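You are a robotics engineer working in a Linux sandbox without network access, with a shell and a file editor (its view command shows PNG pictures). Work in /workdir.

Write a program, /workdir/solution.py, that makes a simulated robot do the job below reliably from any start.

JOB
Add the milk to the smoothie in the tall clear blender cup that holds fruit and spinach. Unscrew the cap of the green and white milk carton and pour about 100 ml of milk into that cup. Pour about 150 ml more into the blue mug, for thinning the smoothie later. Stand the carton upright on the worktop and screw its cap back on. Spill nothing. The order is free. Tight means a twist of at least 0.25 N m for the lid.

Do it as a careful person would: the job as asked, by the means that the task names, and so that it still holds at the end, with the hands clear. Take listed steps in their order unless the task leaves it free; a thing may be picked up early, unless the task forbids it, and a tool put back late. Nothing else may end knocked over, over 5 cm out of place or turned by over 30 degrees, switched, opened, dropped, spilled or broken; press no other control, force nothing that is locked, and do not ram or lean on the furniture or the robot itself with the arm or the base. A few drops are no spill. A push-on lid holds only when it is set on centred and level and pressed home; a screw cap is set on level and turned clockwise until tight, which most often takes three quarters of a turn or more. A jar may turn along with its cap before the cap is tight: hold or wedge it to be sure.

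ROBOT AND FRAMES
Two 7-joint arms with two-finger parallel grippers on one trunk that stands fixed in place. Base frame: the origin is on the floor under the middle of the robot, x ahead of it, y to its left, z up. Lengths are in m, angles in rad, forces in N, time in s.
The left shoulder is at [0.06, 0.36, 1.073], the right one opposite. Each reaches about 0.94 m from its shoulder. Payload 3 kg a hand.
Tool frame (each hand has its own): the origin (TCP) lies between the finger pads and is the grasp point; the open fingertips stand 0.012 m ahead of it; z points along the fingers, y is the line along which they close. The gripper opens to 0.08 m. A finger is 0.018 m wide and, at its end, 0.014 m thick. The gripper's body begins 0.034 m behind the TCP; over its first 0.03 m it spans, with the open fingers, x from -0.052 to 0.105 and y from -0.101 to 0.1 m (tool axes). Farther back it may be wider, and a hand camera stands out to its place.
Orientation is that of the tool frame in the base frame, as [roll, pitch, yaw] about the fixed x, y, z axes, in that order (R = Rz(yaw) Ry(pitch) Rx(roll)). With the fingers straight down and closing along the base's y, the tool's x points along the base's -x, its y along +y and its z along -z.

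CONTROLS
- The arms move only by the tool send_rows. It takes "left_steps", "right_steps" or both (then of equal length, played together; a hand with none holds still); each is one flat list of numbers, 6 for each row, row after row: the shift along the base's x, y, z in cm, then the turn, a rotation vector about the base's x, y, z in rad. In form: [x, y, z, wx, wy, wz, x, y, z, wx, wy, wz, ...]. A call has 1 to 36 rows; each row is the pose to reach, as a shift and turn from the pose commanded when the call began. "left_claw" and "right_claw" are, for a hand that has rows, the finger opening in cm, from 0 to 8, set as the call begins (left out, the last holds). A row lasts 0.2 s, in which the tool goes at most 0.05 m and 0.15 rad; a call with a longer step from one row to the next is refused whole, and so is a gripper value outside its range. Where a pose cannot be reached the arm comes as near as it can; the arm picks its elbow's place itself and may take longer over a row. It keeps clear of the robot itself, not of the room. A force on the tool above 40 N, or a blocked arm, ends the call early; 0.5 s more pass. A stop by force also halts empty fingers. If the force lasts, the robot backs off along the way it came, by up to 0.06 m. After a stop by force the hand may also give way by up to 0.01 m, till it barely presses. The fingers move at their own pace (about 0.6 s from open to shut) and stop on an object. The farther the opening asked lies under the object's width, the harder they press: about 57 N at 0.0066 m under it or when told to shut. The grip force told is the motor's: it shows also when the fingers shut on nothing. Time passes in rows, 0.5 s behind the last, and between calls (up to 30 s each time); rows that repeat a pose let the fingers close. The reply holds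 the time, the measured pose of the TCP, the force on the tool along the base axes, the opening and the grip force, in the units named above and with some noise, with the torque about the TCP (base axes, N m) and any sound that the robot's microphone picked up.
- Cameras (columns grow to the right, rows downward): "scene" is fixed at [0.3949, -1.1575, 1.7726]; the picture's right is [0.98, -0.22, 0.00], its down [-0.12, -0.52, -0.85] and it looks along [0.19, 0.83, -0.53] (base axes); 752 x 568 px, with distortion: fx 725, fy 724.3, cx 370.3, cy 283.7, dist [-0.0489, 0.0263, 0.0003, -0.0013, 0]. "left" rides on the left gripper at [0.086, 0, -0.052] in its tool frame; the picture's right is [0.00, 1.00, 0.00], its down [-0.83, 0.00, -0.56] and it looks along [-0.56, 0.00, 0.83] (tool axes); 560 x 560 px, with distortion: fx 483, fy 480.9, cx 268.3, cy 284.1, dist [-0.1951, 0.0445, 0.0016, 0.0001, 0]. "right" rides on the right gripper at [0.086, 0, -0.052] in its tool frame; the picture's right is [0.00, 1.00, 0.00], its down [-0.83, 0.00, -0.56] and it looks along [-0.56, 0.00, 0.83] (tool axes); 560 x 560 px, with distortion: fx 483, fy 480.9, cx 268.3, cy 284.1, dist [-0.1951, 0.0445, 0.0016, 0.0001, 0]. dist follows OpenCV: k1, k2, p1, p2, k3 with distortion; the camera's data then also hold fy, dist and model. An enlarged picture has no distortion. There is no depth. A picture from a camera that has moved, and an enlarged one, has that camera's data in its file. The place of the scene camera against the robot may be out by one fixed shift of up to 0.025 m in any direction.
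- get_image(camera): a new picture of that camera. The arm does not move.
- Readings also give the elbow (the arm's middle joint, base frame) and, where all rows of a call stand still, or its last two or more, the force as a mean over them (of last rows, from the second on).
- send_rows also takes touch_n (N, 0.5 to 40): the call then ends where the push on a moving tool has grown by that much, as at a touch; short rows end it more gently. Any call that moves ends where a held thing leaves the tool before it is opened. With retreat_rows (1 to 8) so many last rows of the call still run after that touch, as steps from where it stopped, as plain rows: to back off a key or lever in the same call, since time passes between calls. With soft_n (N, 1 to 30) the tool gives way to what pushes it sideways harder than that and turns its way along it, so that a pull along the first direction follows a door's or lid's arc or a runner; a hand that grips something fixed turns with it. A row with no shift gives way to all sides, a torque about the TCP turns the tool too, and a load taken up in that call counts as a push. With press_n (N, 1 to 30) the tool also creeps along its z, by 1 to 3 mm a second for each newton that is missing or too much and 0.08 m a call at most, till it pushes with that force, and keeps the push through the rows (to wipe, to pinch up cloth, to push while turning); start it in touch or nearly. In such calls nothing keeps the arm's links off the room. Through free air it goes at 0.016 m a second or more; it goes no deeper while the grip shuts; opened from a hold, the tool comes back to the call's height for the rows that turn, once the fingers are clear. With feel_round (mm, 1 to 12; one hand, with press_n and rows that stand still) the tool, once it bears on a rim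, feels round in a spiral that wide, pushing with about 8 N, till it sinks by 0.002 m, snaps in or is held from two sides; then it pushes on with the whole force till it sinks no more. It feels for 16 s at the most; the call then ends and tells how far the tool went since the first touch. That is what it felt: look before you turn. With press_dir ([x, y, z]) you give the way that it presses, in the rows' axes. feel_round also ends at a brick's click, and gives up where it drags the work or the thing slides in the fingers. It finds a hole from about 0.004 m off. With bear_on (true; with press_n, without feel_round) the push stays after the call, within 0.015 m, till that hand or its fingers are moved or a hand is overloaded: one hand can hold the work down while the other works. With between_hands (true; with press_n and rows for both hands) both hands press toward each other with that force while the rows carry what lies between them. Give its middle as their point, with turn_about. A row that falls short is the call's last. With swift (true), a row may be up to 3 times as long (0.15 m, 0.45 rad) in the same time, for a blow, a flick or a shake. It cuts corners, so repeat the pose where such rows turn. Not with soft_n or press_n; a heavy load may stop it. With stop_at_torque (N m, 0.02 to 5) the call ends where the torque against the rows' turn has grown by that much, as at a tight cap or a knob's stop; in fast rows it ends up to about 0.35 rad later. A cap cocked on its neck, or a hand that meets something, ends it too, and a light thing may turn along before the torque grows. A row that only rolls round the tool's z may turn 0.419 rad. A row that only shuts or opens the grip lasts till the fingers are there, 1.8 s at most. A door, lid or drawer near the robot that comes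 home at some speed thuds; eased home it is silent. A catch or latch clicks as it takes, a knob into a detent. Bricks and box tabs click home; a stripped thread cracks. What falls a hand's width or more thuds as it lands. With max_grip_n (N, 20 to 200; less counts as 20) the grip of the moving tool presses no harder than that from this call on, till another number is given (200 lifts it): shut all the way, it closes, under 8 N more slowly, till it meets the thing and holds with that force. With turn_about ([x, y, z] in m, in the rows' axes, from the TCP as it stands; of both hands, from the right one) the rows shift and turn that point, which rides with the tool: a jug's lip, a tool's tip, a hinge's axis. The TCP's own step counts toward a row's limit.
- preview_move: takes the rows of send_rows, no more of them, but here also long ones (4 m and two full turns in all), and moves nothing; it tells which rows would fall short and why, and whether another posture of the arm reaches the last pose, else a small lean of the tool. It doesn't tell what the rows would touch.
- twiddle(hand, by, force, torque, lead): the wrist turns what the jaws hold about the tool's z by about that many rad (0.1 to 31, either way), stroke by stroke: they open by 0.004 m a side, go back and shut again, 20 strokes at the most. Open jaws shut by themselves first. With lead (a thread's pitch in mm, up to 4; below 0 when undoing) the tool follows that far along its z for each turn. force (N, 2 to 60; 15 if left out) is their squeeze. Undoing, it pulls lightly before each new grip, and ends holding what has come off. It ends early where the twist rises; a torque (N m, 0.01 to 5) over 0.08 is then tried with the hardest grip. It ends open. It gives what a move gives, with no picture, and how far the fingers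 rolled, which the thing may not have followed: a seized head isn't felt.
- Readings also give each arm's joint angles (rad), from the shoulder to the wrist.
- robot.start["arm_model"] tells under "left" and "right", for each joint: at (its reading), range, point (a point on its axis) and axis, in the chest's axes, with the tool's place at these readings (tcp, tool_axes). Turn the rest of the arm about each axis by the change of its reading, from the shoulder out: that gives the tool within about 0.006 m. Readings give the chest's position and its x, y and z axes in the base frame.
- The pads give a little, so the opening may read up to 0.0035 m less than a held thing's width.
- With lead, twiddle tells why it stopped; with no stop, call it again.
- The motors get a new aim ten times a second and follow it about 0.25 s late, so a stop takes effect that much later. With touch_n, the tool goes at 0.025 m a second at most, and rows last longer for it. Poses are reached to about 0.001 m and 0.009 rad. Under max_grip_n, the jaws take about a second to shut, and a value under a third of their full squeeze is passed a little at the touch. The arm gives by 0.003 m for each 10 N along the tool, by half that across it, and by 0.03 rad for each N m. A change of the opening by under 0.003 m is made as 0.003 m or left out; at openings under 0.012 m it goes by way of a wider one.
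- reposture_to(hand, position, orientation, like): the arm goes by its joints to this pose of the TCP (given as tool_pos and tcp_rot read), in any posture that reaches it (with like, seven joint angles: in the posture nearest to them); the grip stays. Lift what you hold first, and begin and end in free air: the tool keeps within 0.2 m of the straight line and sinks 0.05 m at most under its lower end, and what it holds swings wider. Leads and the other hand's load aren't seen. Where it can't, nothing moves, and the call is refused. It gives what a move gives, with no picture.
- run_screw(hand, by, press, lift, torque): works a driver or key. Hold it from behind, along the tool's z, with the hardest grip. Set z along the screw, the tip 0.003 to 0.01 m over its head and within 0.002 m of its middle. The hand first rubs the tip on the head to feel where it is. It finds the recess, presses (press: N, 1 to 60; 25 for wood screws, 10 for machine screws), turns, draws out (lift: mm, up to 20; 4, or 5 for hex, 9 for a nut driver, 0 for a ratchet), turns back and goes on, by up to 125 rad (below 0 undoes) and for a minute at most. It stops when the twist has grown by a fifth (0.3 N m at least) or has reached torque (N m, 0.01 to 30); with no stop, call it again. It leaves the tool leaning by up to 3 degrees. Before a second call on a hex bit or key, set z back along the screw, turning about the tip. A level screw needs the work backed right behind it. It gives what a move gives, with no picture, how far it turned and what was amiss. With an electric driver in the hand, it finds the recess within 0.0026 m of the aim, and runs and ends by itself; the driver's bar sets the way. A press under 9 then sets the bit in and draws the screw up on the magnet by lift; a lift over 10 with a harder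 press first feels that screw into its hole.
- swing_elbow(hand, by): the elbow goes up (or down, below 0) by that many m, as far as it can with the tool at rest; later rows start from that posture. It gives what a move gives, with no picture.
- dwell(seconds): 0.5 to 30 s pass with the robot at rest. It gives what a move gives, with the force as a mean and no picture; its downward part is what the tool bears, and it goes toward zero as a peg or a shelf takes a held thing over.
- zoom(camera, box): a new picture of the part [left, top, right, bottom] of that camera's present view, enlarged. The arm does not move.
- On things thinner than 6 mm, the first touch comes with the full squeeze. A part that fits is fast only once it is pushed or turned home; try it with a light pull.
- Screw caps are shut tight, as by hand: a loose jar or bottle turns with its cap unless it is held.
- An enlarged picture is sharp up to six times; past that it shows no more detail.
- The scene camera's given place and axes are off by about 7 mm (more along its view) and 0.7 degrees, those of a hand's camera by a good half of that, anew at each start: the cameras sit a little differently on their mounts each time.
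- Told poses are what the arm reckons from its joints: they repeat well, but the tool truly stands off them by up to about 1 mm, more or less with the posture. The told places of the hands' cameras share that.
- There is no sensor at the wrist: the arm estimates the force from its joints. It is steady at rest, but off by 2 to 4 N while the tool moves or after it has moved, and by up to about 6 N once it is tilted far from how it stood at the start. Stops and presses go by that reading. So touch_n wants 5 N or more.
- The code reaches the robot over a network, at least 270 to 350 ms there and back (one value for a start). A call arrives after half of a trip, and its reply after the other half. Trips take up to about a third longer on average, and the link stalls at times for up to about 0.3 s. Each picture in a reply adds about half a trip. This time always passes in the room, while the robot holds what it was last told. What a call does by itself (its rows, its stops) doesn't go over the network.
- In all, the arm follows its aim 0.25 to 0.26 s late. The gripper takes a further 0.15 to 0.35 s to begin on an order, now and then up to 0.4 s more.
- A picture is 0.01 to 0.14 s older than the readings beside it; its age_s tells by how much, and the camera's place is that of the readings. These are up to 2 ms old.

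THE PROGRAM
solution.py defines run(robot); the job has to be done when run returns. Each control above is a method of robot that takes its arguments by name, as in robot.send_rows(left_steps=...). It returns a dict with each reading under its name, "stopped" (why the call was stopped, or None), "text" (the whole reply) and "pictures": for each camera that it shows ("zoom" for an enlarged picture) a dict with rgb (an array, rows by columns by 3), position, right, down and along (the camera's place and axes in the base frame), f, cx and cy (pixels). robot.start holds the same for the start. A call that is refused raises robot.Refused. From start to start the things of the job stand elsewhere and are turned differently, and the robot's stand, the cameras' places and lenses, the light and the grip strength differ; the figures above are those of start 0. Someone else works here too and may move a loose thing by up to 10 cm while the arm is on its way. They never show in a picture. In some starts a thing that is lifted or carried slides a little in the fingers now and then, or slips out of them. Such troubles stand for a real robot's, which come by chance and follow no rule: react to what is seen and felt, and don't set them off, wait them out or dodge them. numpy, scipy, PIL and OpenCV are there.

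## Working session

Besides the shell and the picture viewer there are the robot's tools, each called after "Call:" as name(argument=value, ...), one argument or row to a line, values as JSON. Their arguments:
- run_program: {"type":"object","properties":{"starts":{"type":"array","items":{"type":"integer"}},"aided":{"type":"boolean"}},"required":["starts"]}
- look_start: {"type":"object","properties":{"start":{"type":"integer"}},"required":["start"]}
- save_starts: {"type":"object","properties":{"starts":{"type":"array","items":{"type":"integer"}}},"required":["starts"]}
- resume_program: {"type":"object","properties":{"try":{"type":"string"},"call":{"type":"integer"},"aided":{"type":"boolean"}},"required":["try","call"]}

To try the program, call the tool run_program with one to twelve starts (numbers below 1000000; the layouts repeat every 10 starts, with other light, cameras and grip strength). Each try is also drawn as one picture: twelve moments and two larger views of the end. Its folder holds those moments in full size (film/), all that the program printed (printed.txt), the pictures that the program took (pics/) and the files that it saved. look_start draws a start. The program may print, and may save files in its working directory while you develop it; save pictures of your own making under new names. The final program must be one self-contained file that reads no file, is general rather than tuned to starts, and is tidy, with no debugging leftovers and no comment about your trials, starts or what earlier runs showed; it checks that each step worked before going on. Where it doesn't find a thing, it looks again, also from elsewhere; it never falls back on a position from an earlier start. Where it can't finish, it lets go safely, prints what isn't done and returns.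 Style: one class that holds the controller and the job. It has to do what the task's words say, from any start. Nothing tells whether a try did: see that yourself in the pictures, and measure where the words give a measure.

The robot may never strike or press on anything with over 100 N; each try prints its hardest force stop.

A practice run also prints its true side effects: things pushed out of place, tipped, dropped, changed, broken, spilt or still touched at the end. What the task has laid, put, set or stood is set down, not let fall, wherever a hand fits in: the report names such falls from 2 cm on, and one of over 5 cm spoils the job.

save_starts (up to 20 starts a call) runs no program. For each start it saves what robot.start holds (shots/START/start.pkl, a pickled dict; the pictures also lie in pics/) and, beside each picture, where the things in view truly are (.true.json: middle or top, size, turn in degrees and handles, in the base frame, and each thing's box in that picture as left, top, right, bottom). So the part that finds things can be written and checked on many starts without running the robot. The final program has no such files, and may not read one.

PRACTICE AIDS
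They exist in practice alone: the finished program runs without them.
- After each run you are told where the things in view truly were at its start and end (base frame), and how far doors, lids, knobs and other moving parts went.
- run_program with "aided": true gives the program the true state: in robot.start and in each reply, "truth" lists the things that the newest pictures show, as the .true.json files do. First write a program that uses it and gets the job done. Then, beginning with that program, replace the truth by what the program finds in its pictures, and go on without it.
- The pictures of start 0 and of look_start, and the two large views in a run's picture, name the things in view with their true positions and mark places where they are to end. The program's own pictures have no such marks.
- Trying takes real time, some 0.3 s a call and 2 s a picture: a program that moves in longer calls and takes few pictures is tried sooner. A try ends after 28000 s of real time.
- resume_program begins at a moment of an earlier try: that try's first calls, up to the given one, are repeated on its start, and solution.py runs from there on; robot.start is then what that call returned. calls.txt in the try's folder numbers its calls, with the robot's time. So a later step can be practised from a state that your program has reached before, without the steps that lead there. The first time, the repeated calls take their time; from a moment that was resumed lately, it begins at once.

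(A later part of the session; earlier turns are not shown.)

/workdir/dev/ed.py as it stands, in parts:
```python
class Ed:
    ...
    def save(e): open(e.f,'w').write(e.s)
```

```bash
cd /workdir; sed -n 700,1050p dev/job.py
```

```text
        """Looks for things from one lookout after another."""
        for number in range(3):
            for hand in hands:
                self.go_to_lookout(hand, number)
                names = self.scan(hand, names)
                if number:
                    self.go_to_lookout(hand)
                if not names:
                    return
        raise RuntimeError("not found: the " + " and the ".join(names))

    def glance(self, hand):
        """Measures the carton anew from where a hand is; returns how far off it stood, or infinity if unseen."""
        found = find_carton(self.picture(hand), self.place["carton"])
        if found is None:
            return np.inf
        moved = gap(found[0], self.place["carton"])
        self.place["carton"], self.carton_yaw = found[:2]
        return moved

    def sight_carton(self, hand):
        """Measures the carton, and the camera's error on its mount, in three views; ends right over the cap."""
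        aside = QUARTER if hand == "right" else -QUARTER
        for _ in range(3):
            yaw, views = self.heading(hand, self.place["carton"]), []
            for extra, standoff in ((aside, 0.1), (0.0, 0.1), (0.0, 0.048)):
                yaw = nearest_face(self.carton_yaw, yaw)
                collar = at(self.place["carton"], COLLAR_Z)
                self.travel(hand, self.over(hand, collar, standoff, yaw + extra), swing=0.118)
                pic = self.picture(hand, corrected=False)
                found = find_carton(pic, collar)
                if found is None:
                    return False
                self.place["carton"], self.carton_yaw = found[:2]
                if gap(found[0], collar) > 0.025:
                    break
                views.append((pic, found[2]))
            else:
                error, xy, misfit = fit_mount(views)
                if misfit < 0.0005 and np.linalg.norm(error[:3]) < 0.02:
                    self.mount_error[hand], self.place["carton"] = error, xy
                    return True
        return False

    # ---------------------------------------------------------------------------------------- planning

    def obstacles(self):
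        mug = self.place["mug"]
        cap = [(self.place["cap"], CAP_R, TABLE + 2 * CAP_HALF)] if "cap" in self.place else []
        return [(mug, MUG_R, MUG_RIM), (mug + 0.058 * unit(self.handle)[:2], 0.02, MUG_RIM - 0.008),
                (self.place["cup"], CUP_R, CUP_RIM), *cap]

    def carton_points(self, xy, yaw):
        side = (-CARTON_HALF, CARTON_HALF)
        return placed((at(xy, 0), turn(UP * yaw)), lattice([(side, side, (TABLE, CARTON_TOP))], 0.01))

    def side_pose(self, xy, yaw, standoff=0.0):
        return backed((at(xy, SIDE_GRIP), pointing_level(yaw)), 0.005 + standoff)

    def choose_spot(self, yaws):
        """Picks a free place on the worktop where the right hand can hold the carton and the left turn its cap."""
        front = min(self.place[name][0] for name in ("carton", "mug", "cup")) - 0.04
        front = front if self.edge is None else min(self.edge, front)
        obstacles, choices = self.obstacles(), []
        for x in np.arange(front + 0.045, self.place["cup"][0] - 0.16, 0.01):
            for y in np.arange(-0.24, 0.2, 0.01):
                room = min(gap((x, y), xy) - radius for xy, radius, _ in obstacles) - np.sqrt(2) * CARTON_HALF
                stretch = max(self.stretch(hand, (at((x, y), z), pointing_down(0)))
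                              for hand, z in (("left", CAP_GRIP + 0.012), ("right", TOP_GRIP)))
                cost = (gap((x, y), (0.57, 0.0)) + 2 * max(0, 0.06 - room) + 1.5 * max(0, front + 0.07 - x)
                        + 3 * max(0, stretch - 0.67))
                if room > 0.01 and stretch < REACH + 0.008:
                    choices += [(cost + 0.5 * abs(yaw - QUARTER), x, y, yaw) for yaw in yaws]
        for _, x, y, yaw in sorted(choices):
            way_in = [self.side_pose((x, y), yaw, standoff) for standoff in np.linspace(0, 0.2, 6)]
            if all(lift_needed(placed(pose, self.hand_points), obstacles, 0.012) == 0 for pose in way_in):
                self.spot, self.spot_yaw = np.array([x, y]), yaw
                return
        raise RuntimeError("there is no free place for the carton within both hands' reach")

    def pour_path(self, name, yaw):
        """The right hand's way from the standing carton to the vessel, and its poses by tilt over the vessel."""
        tilts, poses = np.radians(np.arange(48, 106, 3.0)), []
        for tilt in tilts:
            aside = np.interp(np.degrees(tilt), [63, 78], [0.021, 0.002])
            lip = at(self.place[name], RIM[name] + 0.03) - 0.012 * unit(yaw - QUARTER) - aside * unit(yaw)
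            axes = pointing_level(yaw, tilt)
            poses.append((lip - axes @ self.lip, axes))
        poses = raised_clear(poses, self.load, self.obstacles(), slope=1.5)
        way = between([shifted(self.grip_pose, CARRY_HEIGHT * UP), poses[0]], [0, 1], np.linspace(0, 1, 16))
        return raised_clear(way, self.load, self.obstacles()), tilts, poses

    def choose_view(self, name, yaw):
        """Picks the pose from which the left camera watches a pour; returns it, and its room from the carton."""
        way, _, poses = self.pour_path(name, yaw)
        swept = cKDTree(np.concatenate([placed(pose, self.load) for pose in way[::2] + poses[::3]]))
        aim, elevation, distance, best = VIEWS[name]
        floor, choices = at(self.place[name], TABLE + 0.01), []
        for azimuth in np.radians(np.arange(15, 136, 10.0)):
            view = self.looking_at("left", at(self.place[name], TABLE + aim), azimuth, elevation, distance)
            points = placed(view, self.hand_points)
            room = swept.query(points, distance_upper_bound=0.04)[0].min()
            sight = floor + np.linspace(0.15, 1, 18)[:, None] * (view[0] - floor)
            hidden = name == "cup" and lift_needed(sight, self.obstacles()[:2], 0.025) > 0.01
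            cost = (0.02 * abs(azimuth - yaw - best) + 3 * max(0, 0.04 - room) + 0.03 * hidden
                    + 5 * max(0, self.stretch("left", view) - REACH + 0.01)
                    + max(0, points[:, 1].max() - self.shoulder["left"][1] - 0.22))
            choices.append((cost, view, room))
        return min(choices, key=lambda choice: choice[0])[1:]

    def choose_pour(self, name):
        """Picks the direction in which the fingers point while pouring, and a watching pose clear of that pour."""
        def pour_cost(yaw):
            way, _, poses = self.pour_path(name, yaw)
            stretch = max(self.stretch("right", pose) for pose in way + poses)
            return 0.02 * abs(yaw - 1.45) + poses[11][0][2] + 5 * max(0, stretch - REACH + 0.01)

        for yaw in sorted(np.radians(np.arange(55, 111, 9.0)), key=pour_cost):
            view, room = self.choose_view(name, yaw)
            if room > 0.02:
                return yaw, view
        raise RuntimeError(f"there is no room to pour into the {name}")

    # -------------------------------------------------------------------------------------- the carton

    def holds_carton(self):
        return self.holds("right", 2 * CARTON_HALF - 0.002, 0.005)

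    def grip_carton(self):
        """Shuts the right hand and notes how its camera sees the carton's print; tells whether it holds."""
        self.set_claw("right", 0)
        self.grip_view = self.picture("right")
        return self.holds_carton()

    def carry(self, *waypoints, **options):
        """Glides with the carton; tells whether it arrived, and sits in the hand as it did when it was gripped."""
        arrived = self.glide("right", *waypoints, **options) and pose_gap(self.pose("right"), waypoints[-1]) < 0.02
        return arrived and self.holds_carton() and same_view(self.grip_view, self.picture("right"), PRINT_BOX)

    def lower_carton(self, height):
        """Lowers the upright carton till the worktop bears it; returns by how much the TCP stays above `height`."""
        p, axes = self.pose("right")
        self.glide("right", (at(p, height - 0.003), axes), step=0.0025, touch_n=9)
        return self.pose("right")[0][2] - height

    def carry_by_top(self, aside=False):
        """Takes the carton by its top to the work spot or aside, label to the right; tells whether it arrived."""
        if not self.sight_carton("right"):
            return False
        xy, looking = self.place["carton"], self.pose("right")[1][:, 1]
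        yaw = nearest_face(self.carton_yaw, np.arctan2(looking[1], looking[0]) - QUARTER)
        grasp = self.over("right", at(xy, TOP_GRIP), 0, yaw, lean_toward=yaw)
        self.travel("right", backed(grasp, 0.055), right_claw=8)
        arrived = (self.glance("right") < 0.004 and self.glide("right", grasp, step=0.005, touch_n=9)
                   and self.grip_carton())
        if arrived:
            self.scan("left", ["mug", "cup"])
            self.choose_spot(np.radians([90, 70, 50]))
            grasp, stand = self.pose("right"), np.array([self.spot[0], ASIDE_Y]) if aside else self.spot
            swing = turn(UP * (self.spot_yaw - QUARTER * shows_flap(self.grip_view, xy, yaw) - yaw))
            goal = at(stand, 0) + swing @ (grasp[0] - at(xy, 0)), swing @ grasp[1]
            ends = [shifted(pose, CARRY_HEIGHT * UP) for pose in (grasp, goal)]
            load = (self.carton_points(xy, yaw) - grasp[0]) @ grasp[1]
            way = raised_clear(between(ends, [0, 1], np.linspace(0, 1, 20)), load, self.obstacles())
            arrived = self.carry(way[0], step=0.008) and self.carry(*way, ends[1], step=0.025, swing=0.09)
            if self.holds_carton():
                self.lower_carton(grasp[0][2])
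            if arrived:
                self.place["carton"], self.carton_yaw = stand, self.spot_yaw
        self.set_claw("right", 0.08)
        self.travel("right", backed(self.pose("right"), 0.07))
        return arrived

    def side_route(self):
        """The right hand's way from over the work spot to beside it."""
        turning = at(self.spot, TABLE + 0.3) - 0.22 * unit(self.spot_yaw), pointing_down(self.spot_yaw)
        return [turning, shifted(self.side_pose(self.spot, self.spot_yaw, 0.135), 0.035 * UP),
                self.side_pose(self.spot, self.spot_yaw, 0.085)]

    def on_spot(self):
        askew = abs(nearest_face(self.carton_yaw, self.spot_yaw) - self.spot_yaw)
        return gap(self.place["carton"], self.spot) < 0.02 and askew < 0.2

    def close_from_side(self):
        """Closes the right hand on the carton while the left camera watches; tells whether it holds."""
        xy, yaw = self.place["carton"], nearest_face(self.carton_yaw, self.spot_yaw)
        self.travel("right", self.side_pose(xy, yaw, 0.055), step=0.015)
        if self.glance("left") > 0.003 or not self.glide("right", self.side_pose(xy, yaw), step=0.005, touch_n=9):
            return False
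        if not self.grip_carton() or self.glance("left") > 0.008:
            return False
        self.note_grip()
        return True

    def note_grip(self):
        """Notes how the standing carton sits in the right hand."""
        self.grip_pose = p, axes = self.pose("right")
        xy = self.place["carton"]
        self.load = np.r_[self.hand_points, (self.carton_points(xy, self.carton_yaw) - p) @ axes]
        self.lip = (at(xy, NECK_TOP) - p) @ axes - [0, NECK_R, 0]

    def release_carton(self):
        self.grip_pose = None
        self.set_claw("right", 0.08)
        p, axes = backed(self.pose("right"), 0.085)
        self.travel("right", (p, axes), step=0.015)

    def hold_from_side(self):
        """Takes the carton from the side where it stands, if that is the work spot; tells whether it holds."""
        for _ in range(2):
            seen = self.look_at_neck() < np.inf if self.mount_error["left"].any() else self.sight_carton("left")
            if not (seen and self.on_spot()):
                break
            if self.close_from_side():
                return True
            self.set_claw("right", 0.08)
            self.travel("right", self.side_route()[-1], step=0.015)
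        self.withdraw()
        return False

    def withdraw(self):
        """Takes the open right hand from beside the carton up into free air, and the left to its lookout."""
        self.go_to_lookout("left")
        p, axes = self.pose("right")
        self.travel("right", (p + 0.04 * UP - 0.05 * axes[:, 2], axes), self.side_route()[0], swing=0.118)

    def take_carton(self):
        """Brings the carton to the work spot and holds it there from the side."""
        for number in range(10):
            self.go_to_lookout("left")
            self.search(["carton"], ("right", "left"))
            if (number == 0 and self.spot is not None and self.on_spot()) or self.carry_by_top():
                self.set_claw("right", 0.08)
                self.travel("right", *self.side_route(), swing=0.118)
                if self.hold_from_side():
                    return
        raise RuntimeError("the carton could not be taken")

    def stand_carton(self, way, steady):
        """Brings the carton back along the way of a pour and stands it; takes it afresh if it slid or slipped."""
        start, upright = over_spot = shifted(self.grip_pose, CARRY_HEIGHT * UP)
        for rise in (0.0, LONGEST_SLIDE) if steady else (LONGEST_SLIDE,):
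            here = self.pose("right")
            if self.holds_carton() and pose_gap(here, (at(start, here[0][2]), upright)) > 0.006:
                reached = np.argmin([pose_gap(here, pose) for pose in way])
                back = [shifted(pose, rise * UP) for pose in way[reached::-1] + [over_spot]]
                steady = self.carry(*back, step=0.02, swing=0.06) and steady
        if self.holds_carton():
            early = self.lower_carton(self.grip_pose[0][2])
            if self.look_at_neck() < 0.003 and early < 0.002 and steady:
                return
            self.release_carton()
            if self.hold_from_side():
                return
        else:
            self.release_carton()
            self.withdraw()
        self.take_carton()

    # ----------------------------------------------------------------------------------------- the cap

    def holds_cap(self, hand="left"):
        return self.holds(hand, 2 * CAP_R - 0.0005, 0.003)

    def cap_pose(self, rise=0.0):
        """The pose in which the left hand grips the closed cap, or a pose right above it."""
        return at(self.place["carton"] + self.neck_error, CAP_GRIP + rise), pointing_down(self.spot_yaw - QUARTER)

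    def hover(self):
        """Takes the left hand to where it sees the neck, and what it holds, from above."""
        yaw = self.spot_yaw - QUARTER
        self.move_watcher(self.over("left", at(self.place["carton"], COLLAR_Z) + 0.004 * unit(yaw), 0.075, yaw))
        if abs(self.readings["left_joint angles"][2]) > 0.6:
            self.call("swing_elbow", hand="left", by=0.1)

    def look_at_neck(self):
        self.hover()
        return self.glance("left")

    def held_cap(self):
        """How the cap sits in the hovering hand: a shift and a turn (tool axes), or None if that is unclear."""
        pic, seat = self.picture("left"), backed(self.pose("left"), -0.008)
        return fit_cap(self.enlargement("left", pic, seat[0], 0.026), seat)

    def unscrew(self):
        """Works till the neck is bare; notes how the cap sits in the hand, and where it has left the neck."""
        for _ in range(4):
            self.travel("left", self.cap_pose(0.022), left_claw=4.5)
            if not self.glide("left", self.cap_pose(), step=0.005, touch_n=9):
                raise RuntimeError("the fingers do not get round the cap")
            self.set_claw("left", 0)
            bare = self.readings["left_width"] < 2 * CAP_R - 0.0035
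            if self.holds_cap():
                self.closed = False
                self.call("twiddle", hand="left", by=-12, force=40, torque=1.5, lead=-3)
            if self.holds_cap():
                self.has_cap = "left"
            else:
                self.set_claw("left", 0.045)
            came_off = self.pose("left")
            self.travel("left", backed(came_off, 0.03), step=0.008)
            if self.look_at_neck() < 0.004 and self.has_cap:
                self.neck_error, self.cap_rest = came_off[0][:2] - self.place["carton"], self.held_cap()
            if bare or self.has_cap:
                return
        raise RuntimeError("the cap does not come off")

    def set_cap_on(self):
        """Sets the held cap level on the neck, allowing for how it has slid, and grips it centred; tells success."""
        seen = self.held_cap()
        slid = np.zeros(4) if seen is None or self.cap_rest is None else (seen - self.cap_rest) * [1, 0, 1, 1]
        astray = np.linalg.norm(slid[:3]) > 0.002 or abs(slid[3]) > 0.08
        p, axes = self.cap_pose(0.013)
        if astray:
            middle = p + axes @ (0.008 * UP)
            axes = axes @ turn([0, -slid[3], 0])
            p = middle - axes @ (0.008 * UP + slid[:3])
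        self.travel("left", (p + 0.015 * UP, axes), (p, axes), step=0.008)
        if not self.holds_cap():
            return False
        self.send("left", [self.pose("left")] * 6, press_n=8, feel_round=4)
        if astray:
            self.set_claw("left", 0.045)
            self.travel("left", self.cap_pose(0.003), step=0.004)
            self.set_claw("left", 0)
            self.send("left", [self.pose("left")] * 6, press_n=6)
        return self.holds_cap()

    def screw_on(self):
        """Screws the cap on till it is tight and sits right; takes it off and starts over where it does not."""
        for number in range(6):
            if number == 3 and self.has_cap:  # a fresh grip, and a look at which way up it is
                self.put_cap_down()
            if not self.holds_cap():
                self.fetch_cap()
            if self.grip_pose is None:
                self.take_carton()
            if self.look_at_neck() == np.inf or not self.set_cap_on():
                continue
            stop = str(self.call("twiddle", hand="left", by=12, force=40, torque=CAP_TORQUE, lead=3)["stopped"])
            self.travel("left", backed(self.pose("left"), 0.03), step=0.01)
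            if self.holds("left", 2 * CAP_HALF, 0.004):  # it has tipped over between the fingers
                self.put_cap_down()
                continue
            self.has_cap = None
            self.travel("left", self.cap_pose(0.03), swing=0.118)
            tight = "twist" in stop or "too hard" in stop
            self.closed = tight and cap_misfit(self.picture("left"), self.place["carton"]) < 0.0016
            if self.closed:
                return
            self.unscrew()
```

```bash
cd /workdir; sed -n 1050,1369p dev/job.py
```

```text
            self.unscrew()
        raise RuntimeError("the cap does not go on tight")

    # -------------------------------------------------------------------------- the cap on the worktop

    def standing_things(self):
        """What a hand that works down at the worktop has to keep clear of."""
        return self.obstacles()[:3] + [(self.place["carton"], np.sqrt(2) * CARTON_HALF, NECK_TOP)]

    def move_clear(self, hand, pose):
        """Takes a hand to a pose, rising over the carton and the vessels on the way."""
        line = between([self.pose(hand), pose], [0, 1], np.linspace(0, 1, 20))
        self.travel(hand, *raised_clear(line, self.hand_points, self.standing_things(), slope=2), pose)

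    def cap_grasp(self, hand, xy, lean, rooms=(0.025, 0.015, 0.007)):
        """A pose with room about it, leaning outward by so much, that grips a cap on the worktop; or None."""
        heading = self.heading(hand, xy)
        for room, extra in itertools.product(rooms, sorted(np.linspace(-1.8, 1.8, 13), key=abs)):
            axes = turn(unit(heading + extra - QUARTER) * lean) @ pointing_down(heading + extra)
            pose = backed((at(xy, TABLE + CAP_HALF + 0.01 * lean), axes), 0.008)
            wrist = backed(pose, WRIST_BACK)[0] - WRIST_OUT * unit(heading)
            free = lift_needed(placed(pose, self.hand_points) + room * UP, self.standing_things(), room) == 0
            if free and self.stretch(hand, pose) < REACH and gap(wrist, self.place["carton"]) > 0.2:
                return pose
        return None

    def pick_up_cap(self, hands):
        """Finds the cap and picks it up; returns the hand, its lean and whether the cap lay upside down."""
        self.search(["cap"], hands)
        for lean, hand in itertools.product((0.0, 0.2, 0.36), hands):
            grasp = self.cap_grasp(hand, self.place["cap"], lean)
            if grasp:
                break
        else:
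            raise RuntimeError("the cap has fallen where neither hand can take it")
        self.set_claw(hand, 0.045)
        self.move_clear(hand, backed(grasp, 0.06))
        zoom = self.enlargement(hand, self.picture(hand), at(self.place["cap"], TABLE + CAP_HALF), 0.036)
        found = find_lying_cap(zoom, self.place["cap"])
        if found is not None:
            grasp = shifted(grasp, at(found[0] - self.place.pop("cap"), 0))
            self.travel(hand, backed(grasp, 0.025))
            self.glide(hand, grasp, step=0.005, touch_n=9)
            self.set_claw(hand, 0)
            self.has_cap = hand if self.holds_cap(hand) else None
            self.travel(hand, backed(grasp, 0.05), step=0.012)
        return hand, lean, found is not None and found[1]

    def put_cap_down(self, lean=0.0, next_hand="left"):
        """Lays the held cap on a free part of the worktop from which `next_hand` can take it."""
        hand, places = self.has_cap, plane(self.spot + [0, 0.15], 0.24, 0.03, 0).reshape(-1, 3)[:, :2]
        places = places[(places[:, 0] > self.spot[0] - 0.02) & (places[:, 0] < self.place["cup"][0] - 0.13)]
        for xy in sorted(places, key=lambda xy: gap(xy, self.spot + [0.04, 0])):
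            grasp = self.cap_grasp(hand, xy, lean, rooms=[0.025])
            if grasp and self.cap_grasp(next_hand, xy, 0.0, rooms=[0.025]):
                self.move_clear(hand, backed(grasp, 0.025))
                self.glide(hand, grasp, step=0.005, touch_n=7)
                self.has_cap, self.place["cap"] = None, xy
                self.set_claw(hand, 0.045)
                self.move_clear(hand, (at(grasp[0], NECK_TOP + 0.03), grasp[1]))
                return
        raise RuntimeError("there is no free place to lay the cap down")

    def pass_cap(self):
        """Passes the cap from the right hand to the left, fingertips to fingertips, which turns it over."""
        middle, slope = np.array([0.55, 0.0, TABLE + 0.42]), turn([0.5, 0, 0])
        giving = backed((middle, slope @ pointing_level(QUARTER, QUARTER)), 0.008)
        taking = backed((middle, slope @ pointing_level(-QUARTER)), 0.008)
        route = (middle - [0, 0.18, 0], pointing_down(QUARTER)), backed((middle, pointing_level(QUARTER)), 0.1)
        self.go_to_lookout("left")
        self.go_to_lookout("right")
        self.travel("right", *route, giving)
        self.travel("left", backed(taking, 0.05), left_claw=4.5)
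        if self.has_cap and self.glide("left", taking, step=0.005, touch_n=9):
            self.set_claw("left", 0)
        if self.holds_cap("left"):
            self.has_cap = "left"
        self.set_claw("right" if self.has_cap == "left" else "left", 0.045)
        self.travel("left", backed(taking, 0.05), step=0.012)
        self.go_to_lookout("left")
        self.travel("right", *route[::-1])
        self.go_to_lookout("right")

    def stand_aside(self):
        """Stands the carton out of the way of both hands."""
        self.free_right_hand()
        for _ in range(4):
            self.go_to_lookout("left")
            self.search(["carton"], ("right", "left"))
            if self.place["carton"][1] < ASIDE_Y + 0.05 or self.carry_by_top(aside=True):
                break
        self.go_to_lookout("right")

    def fetch_cap(self):
        """Brings the cap from the worktop into the left hand, top up. One that lies upside down is the right's."""
        self.stand_aside()
        hands = "left", "right"
        for _ in range(6):
            hand, lean, upside_down = self.pick_up_cap(hands)
            hands = ("right", "left") if upside_down else ("left", "right")
            ready = self.has_cap == hands[0] and not lean
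            if ready and upside_down:
                self.pass_cap()
            if ready and self.has_cap == "left":
                return
            if self.has_cap:
                self.put_cap_down(lean, hands[0])
            self.go_to_lookout(hand)
        raise RuntimeError("the cap could not be brought back to the carton")

    # ----------------------------------------------------------------------------------------- pouring

    def move_watcher(self, pose):
        """Takes the left hand to a pose by a way that passes over everything on the worktop."""
        def lifted(p, axes):
            rise = max(0.0, NECK_TOP + 0.055 - p[2])
            return p + rise * (UP - 0.6 * unit(self.heading("left", p))), axes

        self.travel("left", lifted(*self.pose("left")), lifted(*pose), pose)

    def measure_vessel(self, name):
        """Measures a vessel from where the left hand is; returns how far off it stood, or infinity if unseen."""
        pic = self.picture("left")
        score, rough = spot_vessel(pic, name, self.place[name], 0.14, 0.004)
        if score < GLIMPSED:
            return np.inf
        rim = find_rim(self.enlargement("left", pic, at(rough, RIM[name] - 0.02), 0.08), name, rough)
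        if rim is None and score < SEEN:
            return np.inf
        xy = rough if rim is None else rim
        moved, self.place[name] = gap(xy, self.place[name]), xy
        if name == "mug":
            self.handle = handle_heading(pic, xy)
        return moved

    def drift(self, name):
        """How far a vessel now stands from its noted place, as the watching camera sees it."""
        if name == "mug":
            return self.measure_vessel("mug")
        pic = self.picture("left")
        score, rough = spot_vessel(pic, "cup", self.place["cup"], 0.1, 0.003)
        if self.served["cup"] > 0:  # milk hides the fruit by which the distance is judged
            return abs((rough - self.place["cup"]) @ pic["right"][:2]) - 0.008 if score > GLIMPSED else np.inf
        return gap(rough, self.place["cup"]) if score > SEEN else np.inf

    def watch(self, name):
        """Finds a vessel and takes the left camera to where it sees the milk rise; returns the pour's direction."""
        for _ in range(4):
            moved = 0.0
            if name == "cup":
                mouth = at(self.place["cup"], CUP_RIM - 0.02)
                self.move_watcher(self.looking_at("left", mouth, self.heading("left", mouth) + np.pi, 0.72, 0.35))
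                moved = self.measure_vessel("cup")
            if moved < np.inf:
                yaw, view = self.choose_pour(name)
                self.move_watcher(view)
                moved = self.drift(name)
            if moved < 0.015:
                return yaw
            if moved == np.inf:
                self.search([name], ("left",))
        raise RuntimeError(f"the {name} does not stay in view")

    def roll(self):
        """The right hand's roll about its fingers, from the pose in which it holds a thing upright."""
        axes = self.pose("right")[1]
        return float(np.arctan2(axes[2, 1], -axes[2, 0]))

    def start_guesses(self, name):
        """Lays out weighted guesses of the milk in the carton and of how readily it flows, for a new pour."""
        usual, spread = (740, 150) if self.milk is None else (self.weights @ self.milk, 15)
        grids = np.meshgrid(np.arange(max(usual - 240, 100), usual + 241, 3.0), np.geomspace(0.75, 1.33, 5))
        self.milk, self.gains = (grid.ravel() for grid in grids)
        self.poured = np.full_like(self.milk, self.served[name])
        self.weights = np.exp(-0.5 * (np.log(self.gains) / 0.12) ** 2)
        self.reweigh(name, (self.milk - usual) / spread)

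    def reweigh(self, name, misses):
        """Lowers the weight of each guess by its miss (in standard deviations), allowing for stray readings."""
        self.weights = self.weights * (1 + misses ** 2 / 6) ** -3.5
        self.weights /= self.weights.sum()
        self.served[name] = float(self.weights @ self.poured)

    def tip(self, name, path, rolls):
        """Rolls the carton over a vessel and books what flows out; returns the pause before the rows, or None."""
        start, then, poses = self.roll(), self.readings["t"], between(path[1], path[0], rolls)
        ran = self.send("right", poses) and gap(self.pose("right")[0], poses[-1][0]) < 0.015
        pause = max(0.0, self.readings["t"] - then - 0.5 + ARM_LAG - ROW_TIME * len(rolls))
        rolls = rolls + (self.roll() - rolls[-1]) * np.arange(1, len(rolls) + 1) / len(rolls)
        left = drained(self.milk, self.gains, tilt_course(start, pause, rolls))
        self.milk, self.poured = left, self.poured + self.milk - left
        self.served[name] = float(self.weights @ self.poured)
        return pause if ran and self.holds_carton() else None

    def read_level(self, name, pic):
        """Favours the guesses that agree with the level of the milk in a picture of a vessel."""
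        level = (cup_level if name == "cup" else mug_level)(pic, self.place[name])
        if level is not None:
            levels, amounts = SCALES[name]
            seen = np.interp(level, levels, amounts)
            self.reweigh(name, (np.clip(self.poured, amounts[0], amounts[-1]) - seen) / (4 + 0.04 * seen))

    def next_rolls(self, name, path, pause):
        """Plans the next call of a pour: its rolls, and whether it ends by tipping back with the amount reached."""
        roll, likely = self.roll(), self.weights > 1e-3 * self.weights.max()
        milk, gains, weights = self.milk[likely], self.gains[likely], self.weights[likely] / self.weights[likely].sum()

        def outcome(*calls):
            starts = [roll] + [rolls[-1] for rolls in calls]
            course = np.concatenate([tilt_course(start, pause, rolls) for start, rolls in zip(starts, calls)])
            return self.served[name] + weights @ (milk - drained(milk, gains, course))

        def too_fast(goal):
            return weights @ (gains * outflow(milk - kept_volume(goal)) > POUR_RATE) > 0.15

        goal = roll
        while goal < path[0][-1] and not too_fast(goal + 0.002):
            goal += 0.002
        onward = np.linspace(roll, goal, 2 + int((goal - roll) / 0.02))[1:]
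        back = -np.radians([3, 7, 11])
        if outcome(onward, goal + back) < AMOUNTS[name]:
            return onward, False
        stays = np.r_[roll, onward, np.full(10, goal)]
        endings = [np.r_[stays[1:n + 1], stays[n] + back] for n in range(len(stays))]
        return min(endings, key=lambda rolls: abs(outcome(rolls) - AMOUNTS[name])), True

    def meter(self, name, path):
        """Pours into a vessel till it holds its amount, by a model of the flow that each picture corrects."""
        view, xy = self.picture("left"), self.place[name]
        window = (at(xy, TABLE + 0.05), 0.062) if name == "cup" else (at(xy, TABLE + 0.07), 0.052)
        self.start_guesses(name)
        pause, before = 1.2, self.enlargement("left", view, *window)
        for _ in range(60):
            rolls, ending = self.next_rolls(name, path, min(pause, 1.6))
            pause = self.tip(name, path, rolls)
            if pause is None:
                return
            zoom = self.enlargement("left", view, *window)
            if not same_view(before, zoom, VESSEL_BOX):  # the vessel has been moved
                return
            before = zoom
            self.read_level(name, zoom)
            if ending and self.served[name] > AMOUNTS[name] - 8:
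                return

    def mug_near_way(self):
        """Whether the mug could be in the carton's way to the cup, had someone shifted it."""
        return min(gap(xy, self.place["mug"]) for xy in np.linspace(self.spot, self.place["cup"], 9)) < 0.2

    def serve(self, name):
        """Pours a vessel's amount and stands the carton again; starts over after a slide or a moved vessel."""
        for _ in range(10):
            if self.grip_pose is None:
                self.take_carton()
            if name == "cup" and self.mug_near_way():
                self.attempt(self.watch, "mug")
            way, *path = self.pour_path(name, self.watch(name))
            steady = self.carry(way[0], step=0.008) and self.carry(*way, path[1][0], step=0.02, swing=0.06)
            if steady and self.drift(name) < 0.015:
                self.attempt(self.meter, name, path)
                tipping_back = between(path[1], path[0], np.linspace(self.roll(), path[0][0], 8))
                steady = self.holds_carton() and self.carry(*tipping_back, swing=0.09)
            self.stand_carton(way, steady)
            if self.served[name] > AMOUNTS[name] - 12:
                return
        raise RuntimeError(f"the pour into the {name} could not be finished")

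    # ----------------------------------------------------------------------------------- the whole job

    def open_carton(self):
        self.search(["mug", "cup"], ("left", "right"))
        self.take_carton()
        self.unscrew()

    def free_right_hand(self):
        """Stands the carton if it is still held, lets go of it and takes the right hand clear."""
        if self.holds("right", 0.06, 0.02):
            p = self.pose("right")[0]
            if self.grip_pose is None:
                self.lower_carton(TOP_GRIP)
            elif p[2] > SIDE_GRIP + 0.01:
                self.glide("right", (p, self.grip_pose[1]), shifted(self.grip_pose, CARRY_HEIGHT * UP), step=0.02)
                self.lower_carton(SIDE_GRIP)
            self.release_carton()
        if self.pose("right")[0][2] < CARTON_TOP - 0.04:
            self.withdraw()
        self.go_to_lookout("right")

    def free_left_hand(self):
        """Lays the cap down if it is still held, and takes the left hand clear."""
        if self.has_cap:
            self.put_cap_down()
        self.set_claw("left", 0.08)
        self.go_to_lookout("left")

    def attempt(self, step, *arguments):
        """Runs a step; says why if it cannot be done, and tells whether it was."""
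        try:
            step(*arguments)
            return True
        except Exception as trouble:  # whatever went wrong, the hands still have to let go safely
            print(f"Stopped: {trouble}.")
            return False

    def run(self):
        if self.attempt(self.open_carton):
            for name in AMOUNTS:
                self.attempt(self.serve, name)
            self.attempt(self.screw_on)
        self.attempt(self.free_right_hand)
        self.attempt(self.free_left_hand)
        for name, amount in AMOUNTS.items():
            verdict = "Done" if abs(self.served[name] - amount) < 0.2 * amount else "Not done"
            print(f"{verdict}: about {self.served[name]:.0f} ml of {amount} ml of milk went into the {name}.")
        print("The carton is closed." if self.closed else "Not done: the carton's cap is not screwed on.")


def run(robot):
    warnings.filterwarnings("ignore", message="Gimbal lock")
    MilkJob(robot).run()
```

```bash
cd /workdir; cat dev/wrap.py; cat dev/stub_014.py; ls runs/015_start110 runs/015_start110/pics | head -80; sed -n 1,75p runs/015_start110/calls.txt | cut -c1-220
```

```text
import sys,pickle,time,traceback,numpy as np,warnings
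warnings.filterwarnings('ignore')
import job
from job import *
np.set_printoptions(precision=4,suppress=True,linewidth=200)
class Dev(job.MilkJob):
    n=0; k=0; truth={}
    def log(s,*a):
        print(*a,file=open('log.txt','a'))
    def call(s,control,**a):
        t0=time.time(); r=super().call(control,**a); s.n+=1; fr=[f.name for f in traceback.extract_stack()[:-1] if f.filename.endswith(('job.py','wrap.py','solution.py')) and f.name not in('noted_','<genexpr>','call','send','glide','run','attempt','logged','picture','enlargement')]
        s.truth=dict(s.truth,**{t['name']:t for t in r.get('truth',[])})
        T={t['name']:t for t in r.get('truth',[])}
        tr=' '.join('%s%s y%s t%s'%(n[:4],T[n]['centre'],T[n]['yaw'],T[n]['tilt']) for n in('milk carton','lid','mug','tall blender cup') if n in T)
        ex={x:b for x,b in r.items() if not x.startswith(('left_','right_','chest','head')) and x not in('text','t','truth','pictures') and b not in(None,'')}
        h='left' if any('left' in str(x) for x in list(a)+[a.get('hand'),a.get('camera')]) else 'right'; R=s.readings
        st='' if control in('get_image','zoom') else '%s %s F%s T%s w%s g%s q%s'%(R[h+'_tool_pos'],R[h+'_tcp_rot'],R[h+'_force'],R[h+'_wrist_torque'],R[h+'_width'],R[h+'_grip_force'],np.round(R[h+'_joint angles'],2).tolist())
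        s.log(s.n,'t',R['t'],'(%.0f)'%(time.time()-t0),'/'.join(fr[-3:]),control,h,st,ex or '','|',tr)
        s.where='_'.join(fr[-2:]); s.T=T
        return r
    def keep(s,pic,kind):
        pickle.dump(dict(pic,truth=s.T,place=dict(s.place),t=s.readings['t']),open('%03d_%s_%s.pkl'%(s.n,s.where,kind),'wb')); return pic
    def picture(s,hand,corrected=True): return s.keep(super().picture(hand,corrected),hand)
    def enlargement(s,*a): return s.keep(super().enlargement(*a),'zoom')
    tips=[]
    def tip(s,name,path,rolls):
        a=dict(name=name,then=s.readings['t'],start=s.roll(),rolls=rolls,zero=0.0); r=super().tip(name,path,rolls)
        a.update(t=s.readings['t'],end=s.roll(),pause=r,served=s.served[name],n=s.n,F=s.readings['right_force']); s.tips.append(a); pickle.dump(s.tips,open('tips.pk','wb'))
        s.log('   ## tip %s %.1f->%.1f rows %d pause %s served %.0f left %.0f gain %.2f'%(name,np.degrees(a['start']),np.degrees(a['end']),len(rolls),r,a['served'],s.weights@s.milk,s.weights@s.gains)); return r
    def read_level(s,name,pic):
        super().read_level(name,pic); s.log('   ## read -> %.0f'%(s.served[name]))
    def attempt(s,step,*a):
        def logged(*a):
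            try: step(*a)
            except Exception: s.log(traceback.format_exc()); raise
        return super().attempt(logged,*a)
    def note(s,tag):
        s.log('   ##',tag,{k:np.round(v,4).tolist() for k,v in s.place.items()},'yaw',s.carton_yaw and round(np.degrees(s.carton_yaw),1),'handle',s.handle and round(np.degrees(s.handle)),'edge',s.edge,'spot',s.spot,s.spot_yaw,'mount',{h:np.round(1e3*m,1).tolist() for h,m in s.mount_error.items()})
def noted(name):
    def noted_(s,*a,**k):
        r=getattr(super(Dev,s),name)(*a,**k); s.note('%s%s -> %s'%(name,[x for x in a if isinstance(x,(str,list))],r if not isinstance(r,tuple) else r[0])); return r
    setattr(Dev,name,noted_)
for n in('scan','sight_carton','glance','choose_spot','measure_vessel','drift','held_cap','lower_carton','choose_pour','pick_up_cap'):
    if hasattr(job.MilkJob,n): noted(n)
def go(j):
    t0=time.time()
    try: j.run(); print('ended t',j.readings['t'],'wall %.0f'%(time.time()-t0))
    except Exception as e: j.log(traceback.format_exc()); print('FAILED t',j.readings['t'],repr(e)[:200])
def weigh(j,name,wt,tag=''):
    """dev only: put a thing on the kitchen scale with the left hand and photograph the display"""
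    S=np.array([wt[0]-0.015-0.025,wt[1]+0.525+0.02]); xy=j.place[name]; h='left'
    yaw=nearest_face(j.carton_yaw,0.0) if name=='carton' else j.heading(h,xy); yawS=j.heading(h,S)
    side=0 if name=='carton' else (1 if name=='cup' else (-1 if np.sin(j.handle-yaw)>0 else 1))
    z={'carton':TOP_GRIP,'mug':MUG_RIM-0.011,'cup':CUP_RIM-0.008}[name]; r={'carton':0,'mug':0.037,'cup':0.0385}[name]
    def P(xy,yaw,dz,lean): return at(xy,z+dz)+side*r*unit(yaw+QUARTER),turn(unit(yaw-QUARTER)*lean)@pointing_down(yaw)
    for lean in np.radians(np.arange(0,61,3)):
        if max(j.stretch(h,P(xy,yaw,0.02,lean)),j.stretch(h,P(S,yawS,0.04,lean)))<0.69: break
    a,b=P(xy,yaw,0,lean),P(S,yawS,0.018,lean); op=0.08 if name=='carton' else 0.034
    def hi(p,dz): return shifted(p,dz*UP-0.5*dz*unit(j.heading(h,p[0])))
    def carry(a,b,up):
        j.travel(h,backed(a,0.05),left_claw=op*100); j.glide(h,a,step=0.008); j.set_claw(h,0)
        j.glide(h,shifted(a,0.02*UP),hi(a,up),hi(b,up),shifted(b,0.02*UP),step=0.022); j.glide(h,shifted(b,-0.002*UP),step=0.003,touch_n=12)
        j.set_claw(h,op); j.glide(h,backed(j.pose(h),0.06))
    up=0.13 if name=='carton' else 0.11 if name=='cup' and j.place['mug'][0]>0.7 else 0.045
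    j.move_watcher(backed(a,0.1)); carry(a,b,up)
    D=np.array([wt[0]-0.015,wt[1]+0.525-0.085,0.918])
    j.move_watcher(j.looking_at(h,D,np.pi+0.25,0.9,0.42)); pic=j.picture(h)
    zm=j.enlargement(h,pic,D,0.06); cv2.imwrite('scale_%s%s.png'%(name,tag),zm['rgb'][...,::-1])
    j.move_watcher(backed(b,0.1))
    if name=='carton':
        A=np.array([wt[0]-0.29,wt[1]+0.67]); carry(b,P(A,j.heading(h,A),0,lean),0.04)
    else: carry(b,a,up)
    j.go_to_lookout(h)
import sys,os; sys.path.insert(0,'/workdir/dev')
from wrap import *
from fake import L
DROP={0:(1,0.5),1:(4,1.0),2:(5,0.4),4:(3,0.3),7:(4,0.3),8:(2,0.7),9:(3,0.75)}
class D(Dev):
    cut={}; moves=0; armed=False
    def drop(s):
        s.has_cap=None; s.set_claw('left',0.045); s.call('dwell',seconds=1); s.set_claw('left',0); s.call('get_image',camera='scene'); print('dropped from',s.readings['left_tool_pos'],'to',s.truth['lid']['centre'],s.truth['lid']['tilt'])
    def travel(s,hand,*w,**k):
        if s.armed and hand=='left' and len(w)==3:
            s.moves+=1
            if s.moves==DROP[s.l][0]:
                s.armed=False; f=DROP[s.l][1]
                super().travel(hand,w[0],between(w[:2],[0,1],np.array([f]))[0],**k); s.drop(); w=w[1:]
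        return super().travel(hand,*w,**k)
    def serve(s,name):
        if s.l not in DROP: return super().serve(name)
        if name=='cup': s.armed=True
        s.watch(name); s.look_at_neck()
    def tip(s,name,path,rolls):
        r=super().tip(name,path,rolls)
        s.log('   ## miss',np.round(1e3*(s.pose('right')[0]-between(path[1],path[0],rolls)[-1][0])))
        lim={3:dict(cup=15),5:dict(cup=40),6:dict(cup=62)}.get(s.l,{}).get(name,1e9)
        if s.served[name]>lim and name not in s.cut: s.cut=dict(s.cut,**{name:1}); print('cut',name,s.served[name]); return None
        return r
def run(robot):
    T={t['name']:t for t in robot.start['truth']}; wt=T['worktop']['top']
    j=D(robot); j.l=min(L,key=lambda k:gap(L[k][0],T['milk carton']['centre']))
    go(j)
    if j.l in(3,5,6) and j.closed and j.grip_pose is None:
        try: weigh(j,'cup',wt)
        except Exception as e: print('weigh',repr(e)[:150])
runs/015_start110:
calls.txt
film
film.png
pics
printed.txt
solution.py

runs/015_start110/pics:
000_left.json
000_left.png
000_right.json
000_right.png
000_scene.json
000_scene.png
002_left.json
002_left.png
006_right.json
006_right.png
009_right.json
009_right.png
011_right.json
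011_right.png
014_right.json
014_right.png
016_right.json
016_right.png
020_right.json
020_right.png
021_left.json
021_left.png
023_right.json
023_right.png
026_right.json
026_right.png
035_left.json
035_left.png
038_left.json
038_left.png
040_left.json
040_left.png
042_left.json
042_left.png
046_right.json
046_right.png
047_left.json
047_left.png
056_left.json
056_left.png
057_left.json
057_left.png
059_zoom.json
059_zoom.png
061_left.json
061_left.png
062_zoom.json
062_zoom.png
065_left.json
065_left.png
075_right.json
075_right.png
083_left.json
083_left.png
085_left.json
085_left.png
089_right.json
089_right.png
094_left.json
094_left.png
096_left.json
096_left.png
100_right.json
100_right.png
108_right.json
108_right.png
111_right.json
111_right.png
113_right.json
113_right.png
115_right.json
1 2.7 s send_rows
2 3.0 s get_image
3 4.4 s send_rows
4 6.6 s send_rows
5 6.9 s get_image
6 12.2 s send_rows
7 12.5 s get_image
8 17.1 s send_rows
9 17.4 s get_image
10 18.9 s send_rows
11 19.2 s get_image
12 20.6 s send_rows
13 20.9 s get_image
14 24.9 s send_rows
15 26.8 s send_rows
16 27.1 s get_image
17 27.6 s get_image
18 29.6 s send_rows
19 29.9 s get_image
20 35.8 s send_rows
21 36.1 s get_image
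22 39.8 s send_rows
23 41.6 s send_rows
24 43.1 s send_rows
25 44.1 s send_rows
26 50.3 s send_rows
27 54.5 s send_rows
28 54.8 s get_image
29 59.4 s send_rows
30 59.7 s get_image
31 61.2 s send_rows
32 61.5 s get_image
33 63.3 s send_rows
34 63.6 s get_image
35 67.6 s send_rows
36 69.5 s send_rows
37 69.8 s get_image
38 70.3 s get_image
39 72.2 s send_rows
40 74.2 s send_rows
41 76.1 s send_rows
42 108.8 s twiddle
43 110.6 s send_rows
44 114.0 s send_rows
45 114.3 s get_image
46 115.0 s get_image
47 115.4 s zoom
48 117.7 s send_rows
49 118.0 s get_image
50 118.5 s zoom
51 122.7 s send_rows
52 123.0 s get_image
53 125.3 s send_rows
54 127.0 s send_rows
55 129.4 s send_rows
56 134.0 s send_rows
57 138.6 s send_rows
58 139.6 s send_rows
59 143.8 s send_rows
60 144.2 s get_image
61 145.5 s send_rows
62 149.9 s send_rows
63 154.3 s send_rows
64 157.9 s send_rows
65 159.0 s swing_elbow
66 159.3 s get_image
67 161.1 s send_rows
68 161.4 s get_image
69 165.4 s send_rows
70 167.3 s send_rows
71 167.6 s get_image
72 169.2 s send_rows
73 171.6 s send_rows
74 172.6 s send_rows
75 173.7 s swing_elbow
```

```bash
cd /workdir; cat mont.py; cat runs/015_start110/printed.txt; cd runs/015_start110/pics; python3 - <<'E'
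from PIL import Image, ImageDraw
ns=['020_right','042_left','046_right','047_left','056_left','057_left','059_zoom','065_left','075_right','083_left','089_right','108_right']
W=400
im=Image.new('RGB',(W*4,W*3))
for i,n in enumerate(ns):
    a=Image.open(n+'.png').convert('RGB').resize((W,W)); ImageDraw.Draw(a).text((5,5),n,fill=(255,0,0)); im.paste(a,(i%4*W,i//4*W))
im.save('/tmp/a.png')
E
grep -h twiddle /workdir/runs/015_start*/calls.txt | head -40; for d in /workdir/runs/015_start*; do echo $d $(grep -B1 twiddle $d/calls.txt | head -2 | tr '\n' ' '); done
```

```text
import sys
from PIL import Image
def mont(files,out,cols=None,size=None):
    ims=[Image.open(f).convert('RGB') for f in files]
    if size: ims=[i.resize((int(i.width*size/i.height),size),Image.LANCZOS) for i in ims]
    cols=cols or len(ims); w=max(i.width for i in ims); h=max(i.height for i in ims)
    W=Image.new('RGB',(w*cols,h*((len(ims)+cols-1)//cols)))
    for j,i in enumerate(ims): W.paste(i,((j%cols)*w,(j//cols)*h))
    W.save(out)
if __name__=='__main__':
    mont(sys.argv[4:],sys.argv[1],int(sys.argv[2]),int(sys.argv[3]) or None)
Stopped: the carton could not be taken.
Stopped: the carton could not be taken.
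Stopped: the carton could not be taken.
Not done: about 0 ml of 100 ml of milk went into the cup.
Not done: about 0 ml of 150 ml of milk went into the mug.
Not done: the carton's cap is not screwed on.
42 108.8 s twiddle
43 105.2 s twiddle
140 277.2 s twiddle
43 110.1 s twiddle
154 315.4 s twiddle
43 109.1 s twiddle
133 293.9 s twiddle
43 109.9 s twiddle
144 292.4 s twiddle
43 111.6 s twiddle
128 283.2 s twiddle
43 111.3 s twiddle
146 294.1 s twiddle
45 113.2 s twiddle
130 281.2 s twiddle
42 111.1 s twiddle
139 291.9 s twiddle
43 110.0 s twiddle
137 299.4 s twiddle
43 107.2 s twiddle
143 296.3 s twiddle
/workdir/runs/015_start110 41 76.1 s send_rows 42 108.8 s twiddle
/workdir/runs/015_start111 42 73.2 s send_rows 43 105.2 s twiddle
/workdir/runs/015_start112 42 77.9 s send_rows 43 110.1 s twiddle
/workdir/runs/015_start113 42 77.2 s send_rows 43 109.1 s twiddle
/workdir/runs/015_start114
/workdir/runs/015_start115 42 77.3 s send_rows 43 109.9 s twiddle
/workdir/runs/015_start116 42 78.8 s send_rows 43 111.6 s twiddle
/workdir/runs/015_start117 42 78.7 s send_rows 43 111.3 s twiddle
/workdir/runs/015_start118 44 80.8 s send_rows 45 113.2 s twiddle
/workdir/runs/015_start119 41 78.1 s send_rows 42 111.1 s twiddle
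/workdir/runs/015_start124 42 76.2 s send_rows 43 110.0 s twiddle
/workdir/runs/015_start94 42 74.8 s send_rows 43 107.2 s twiddle
```

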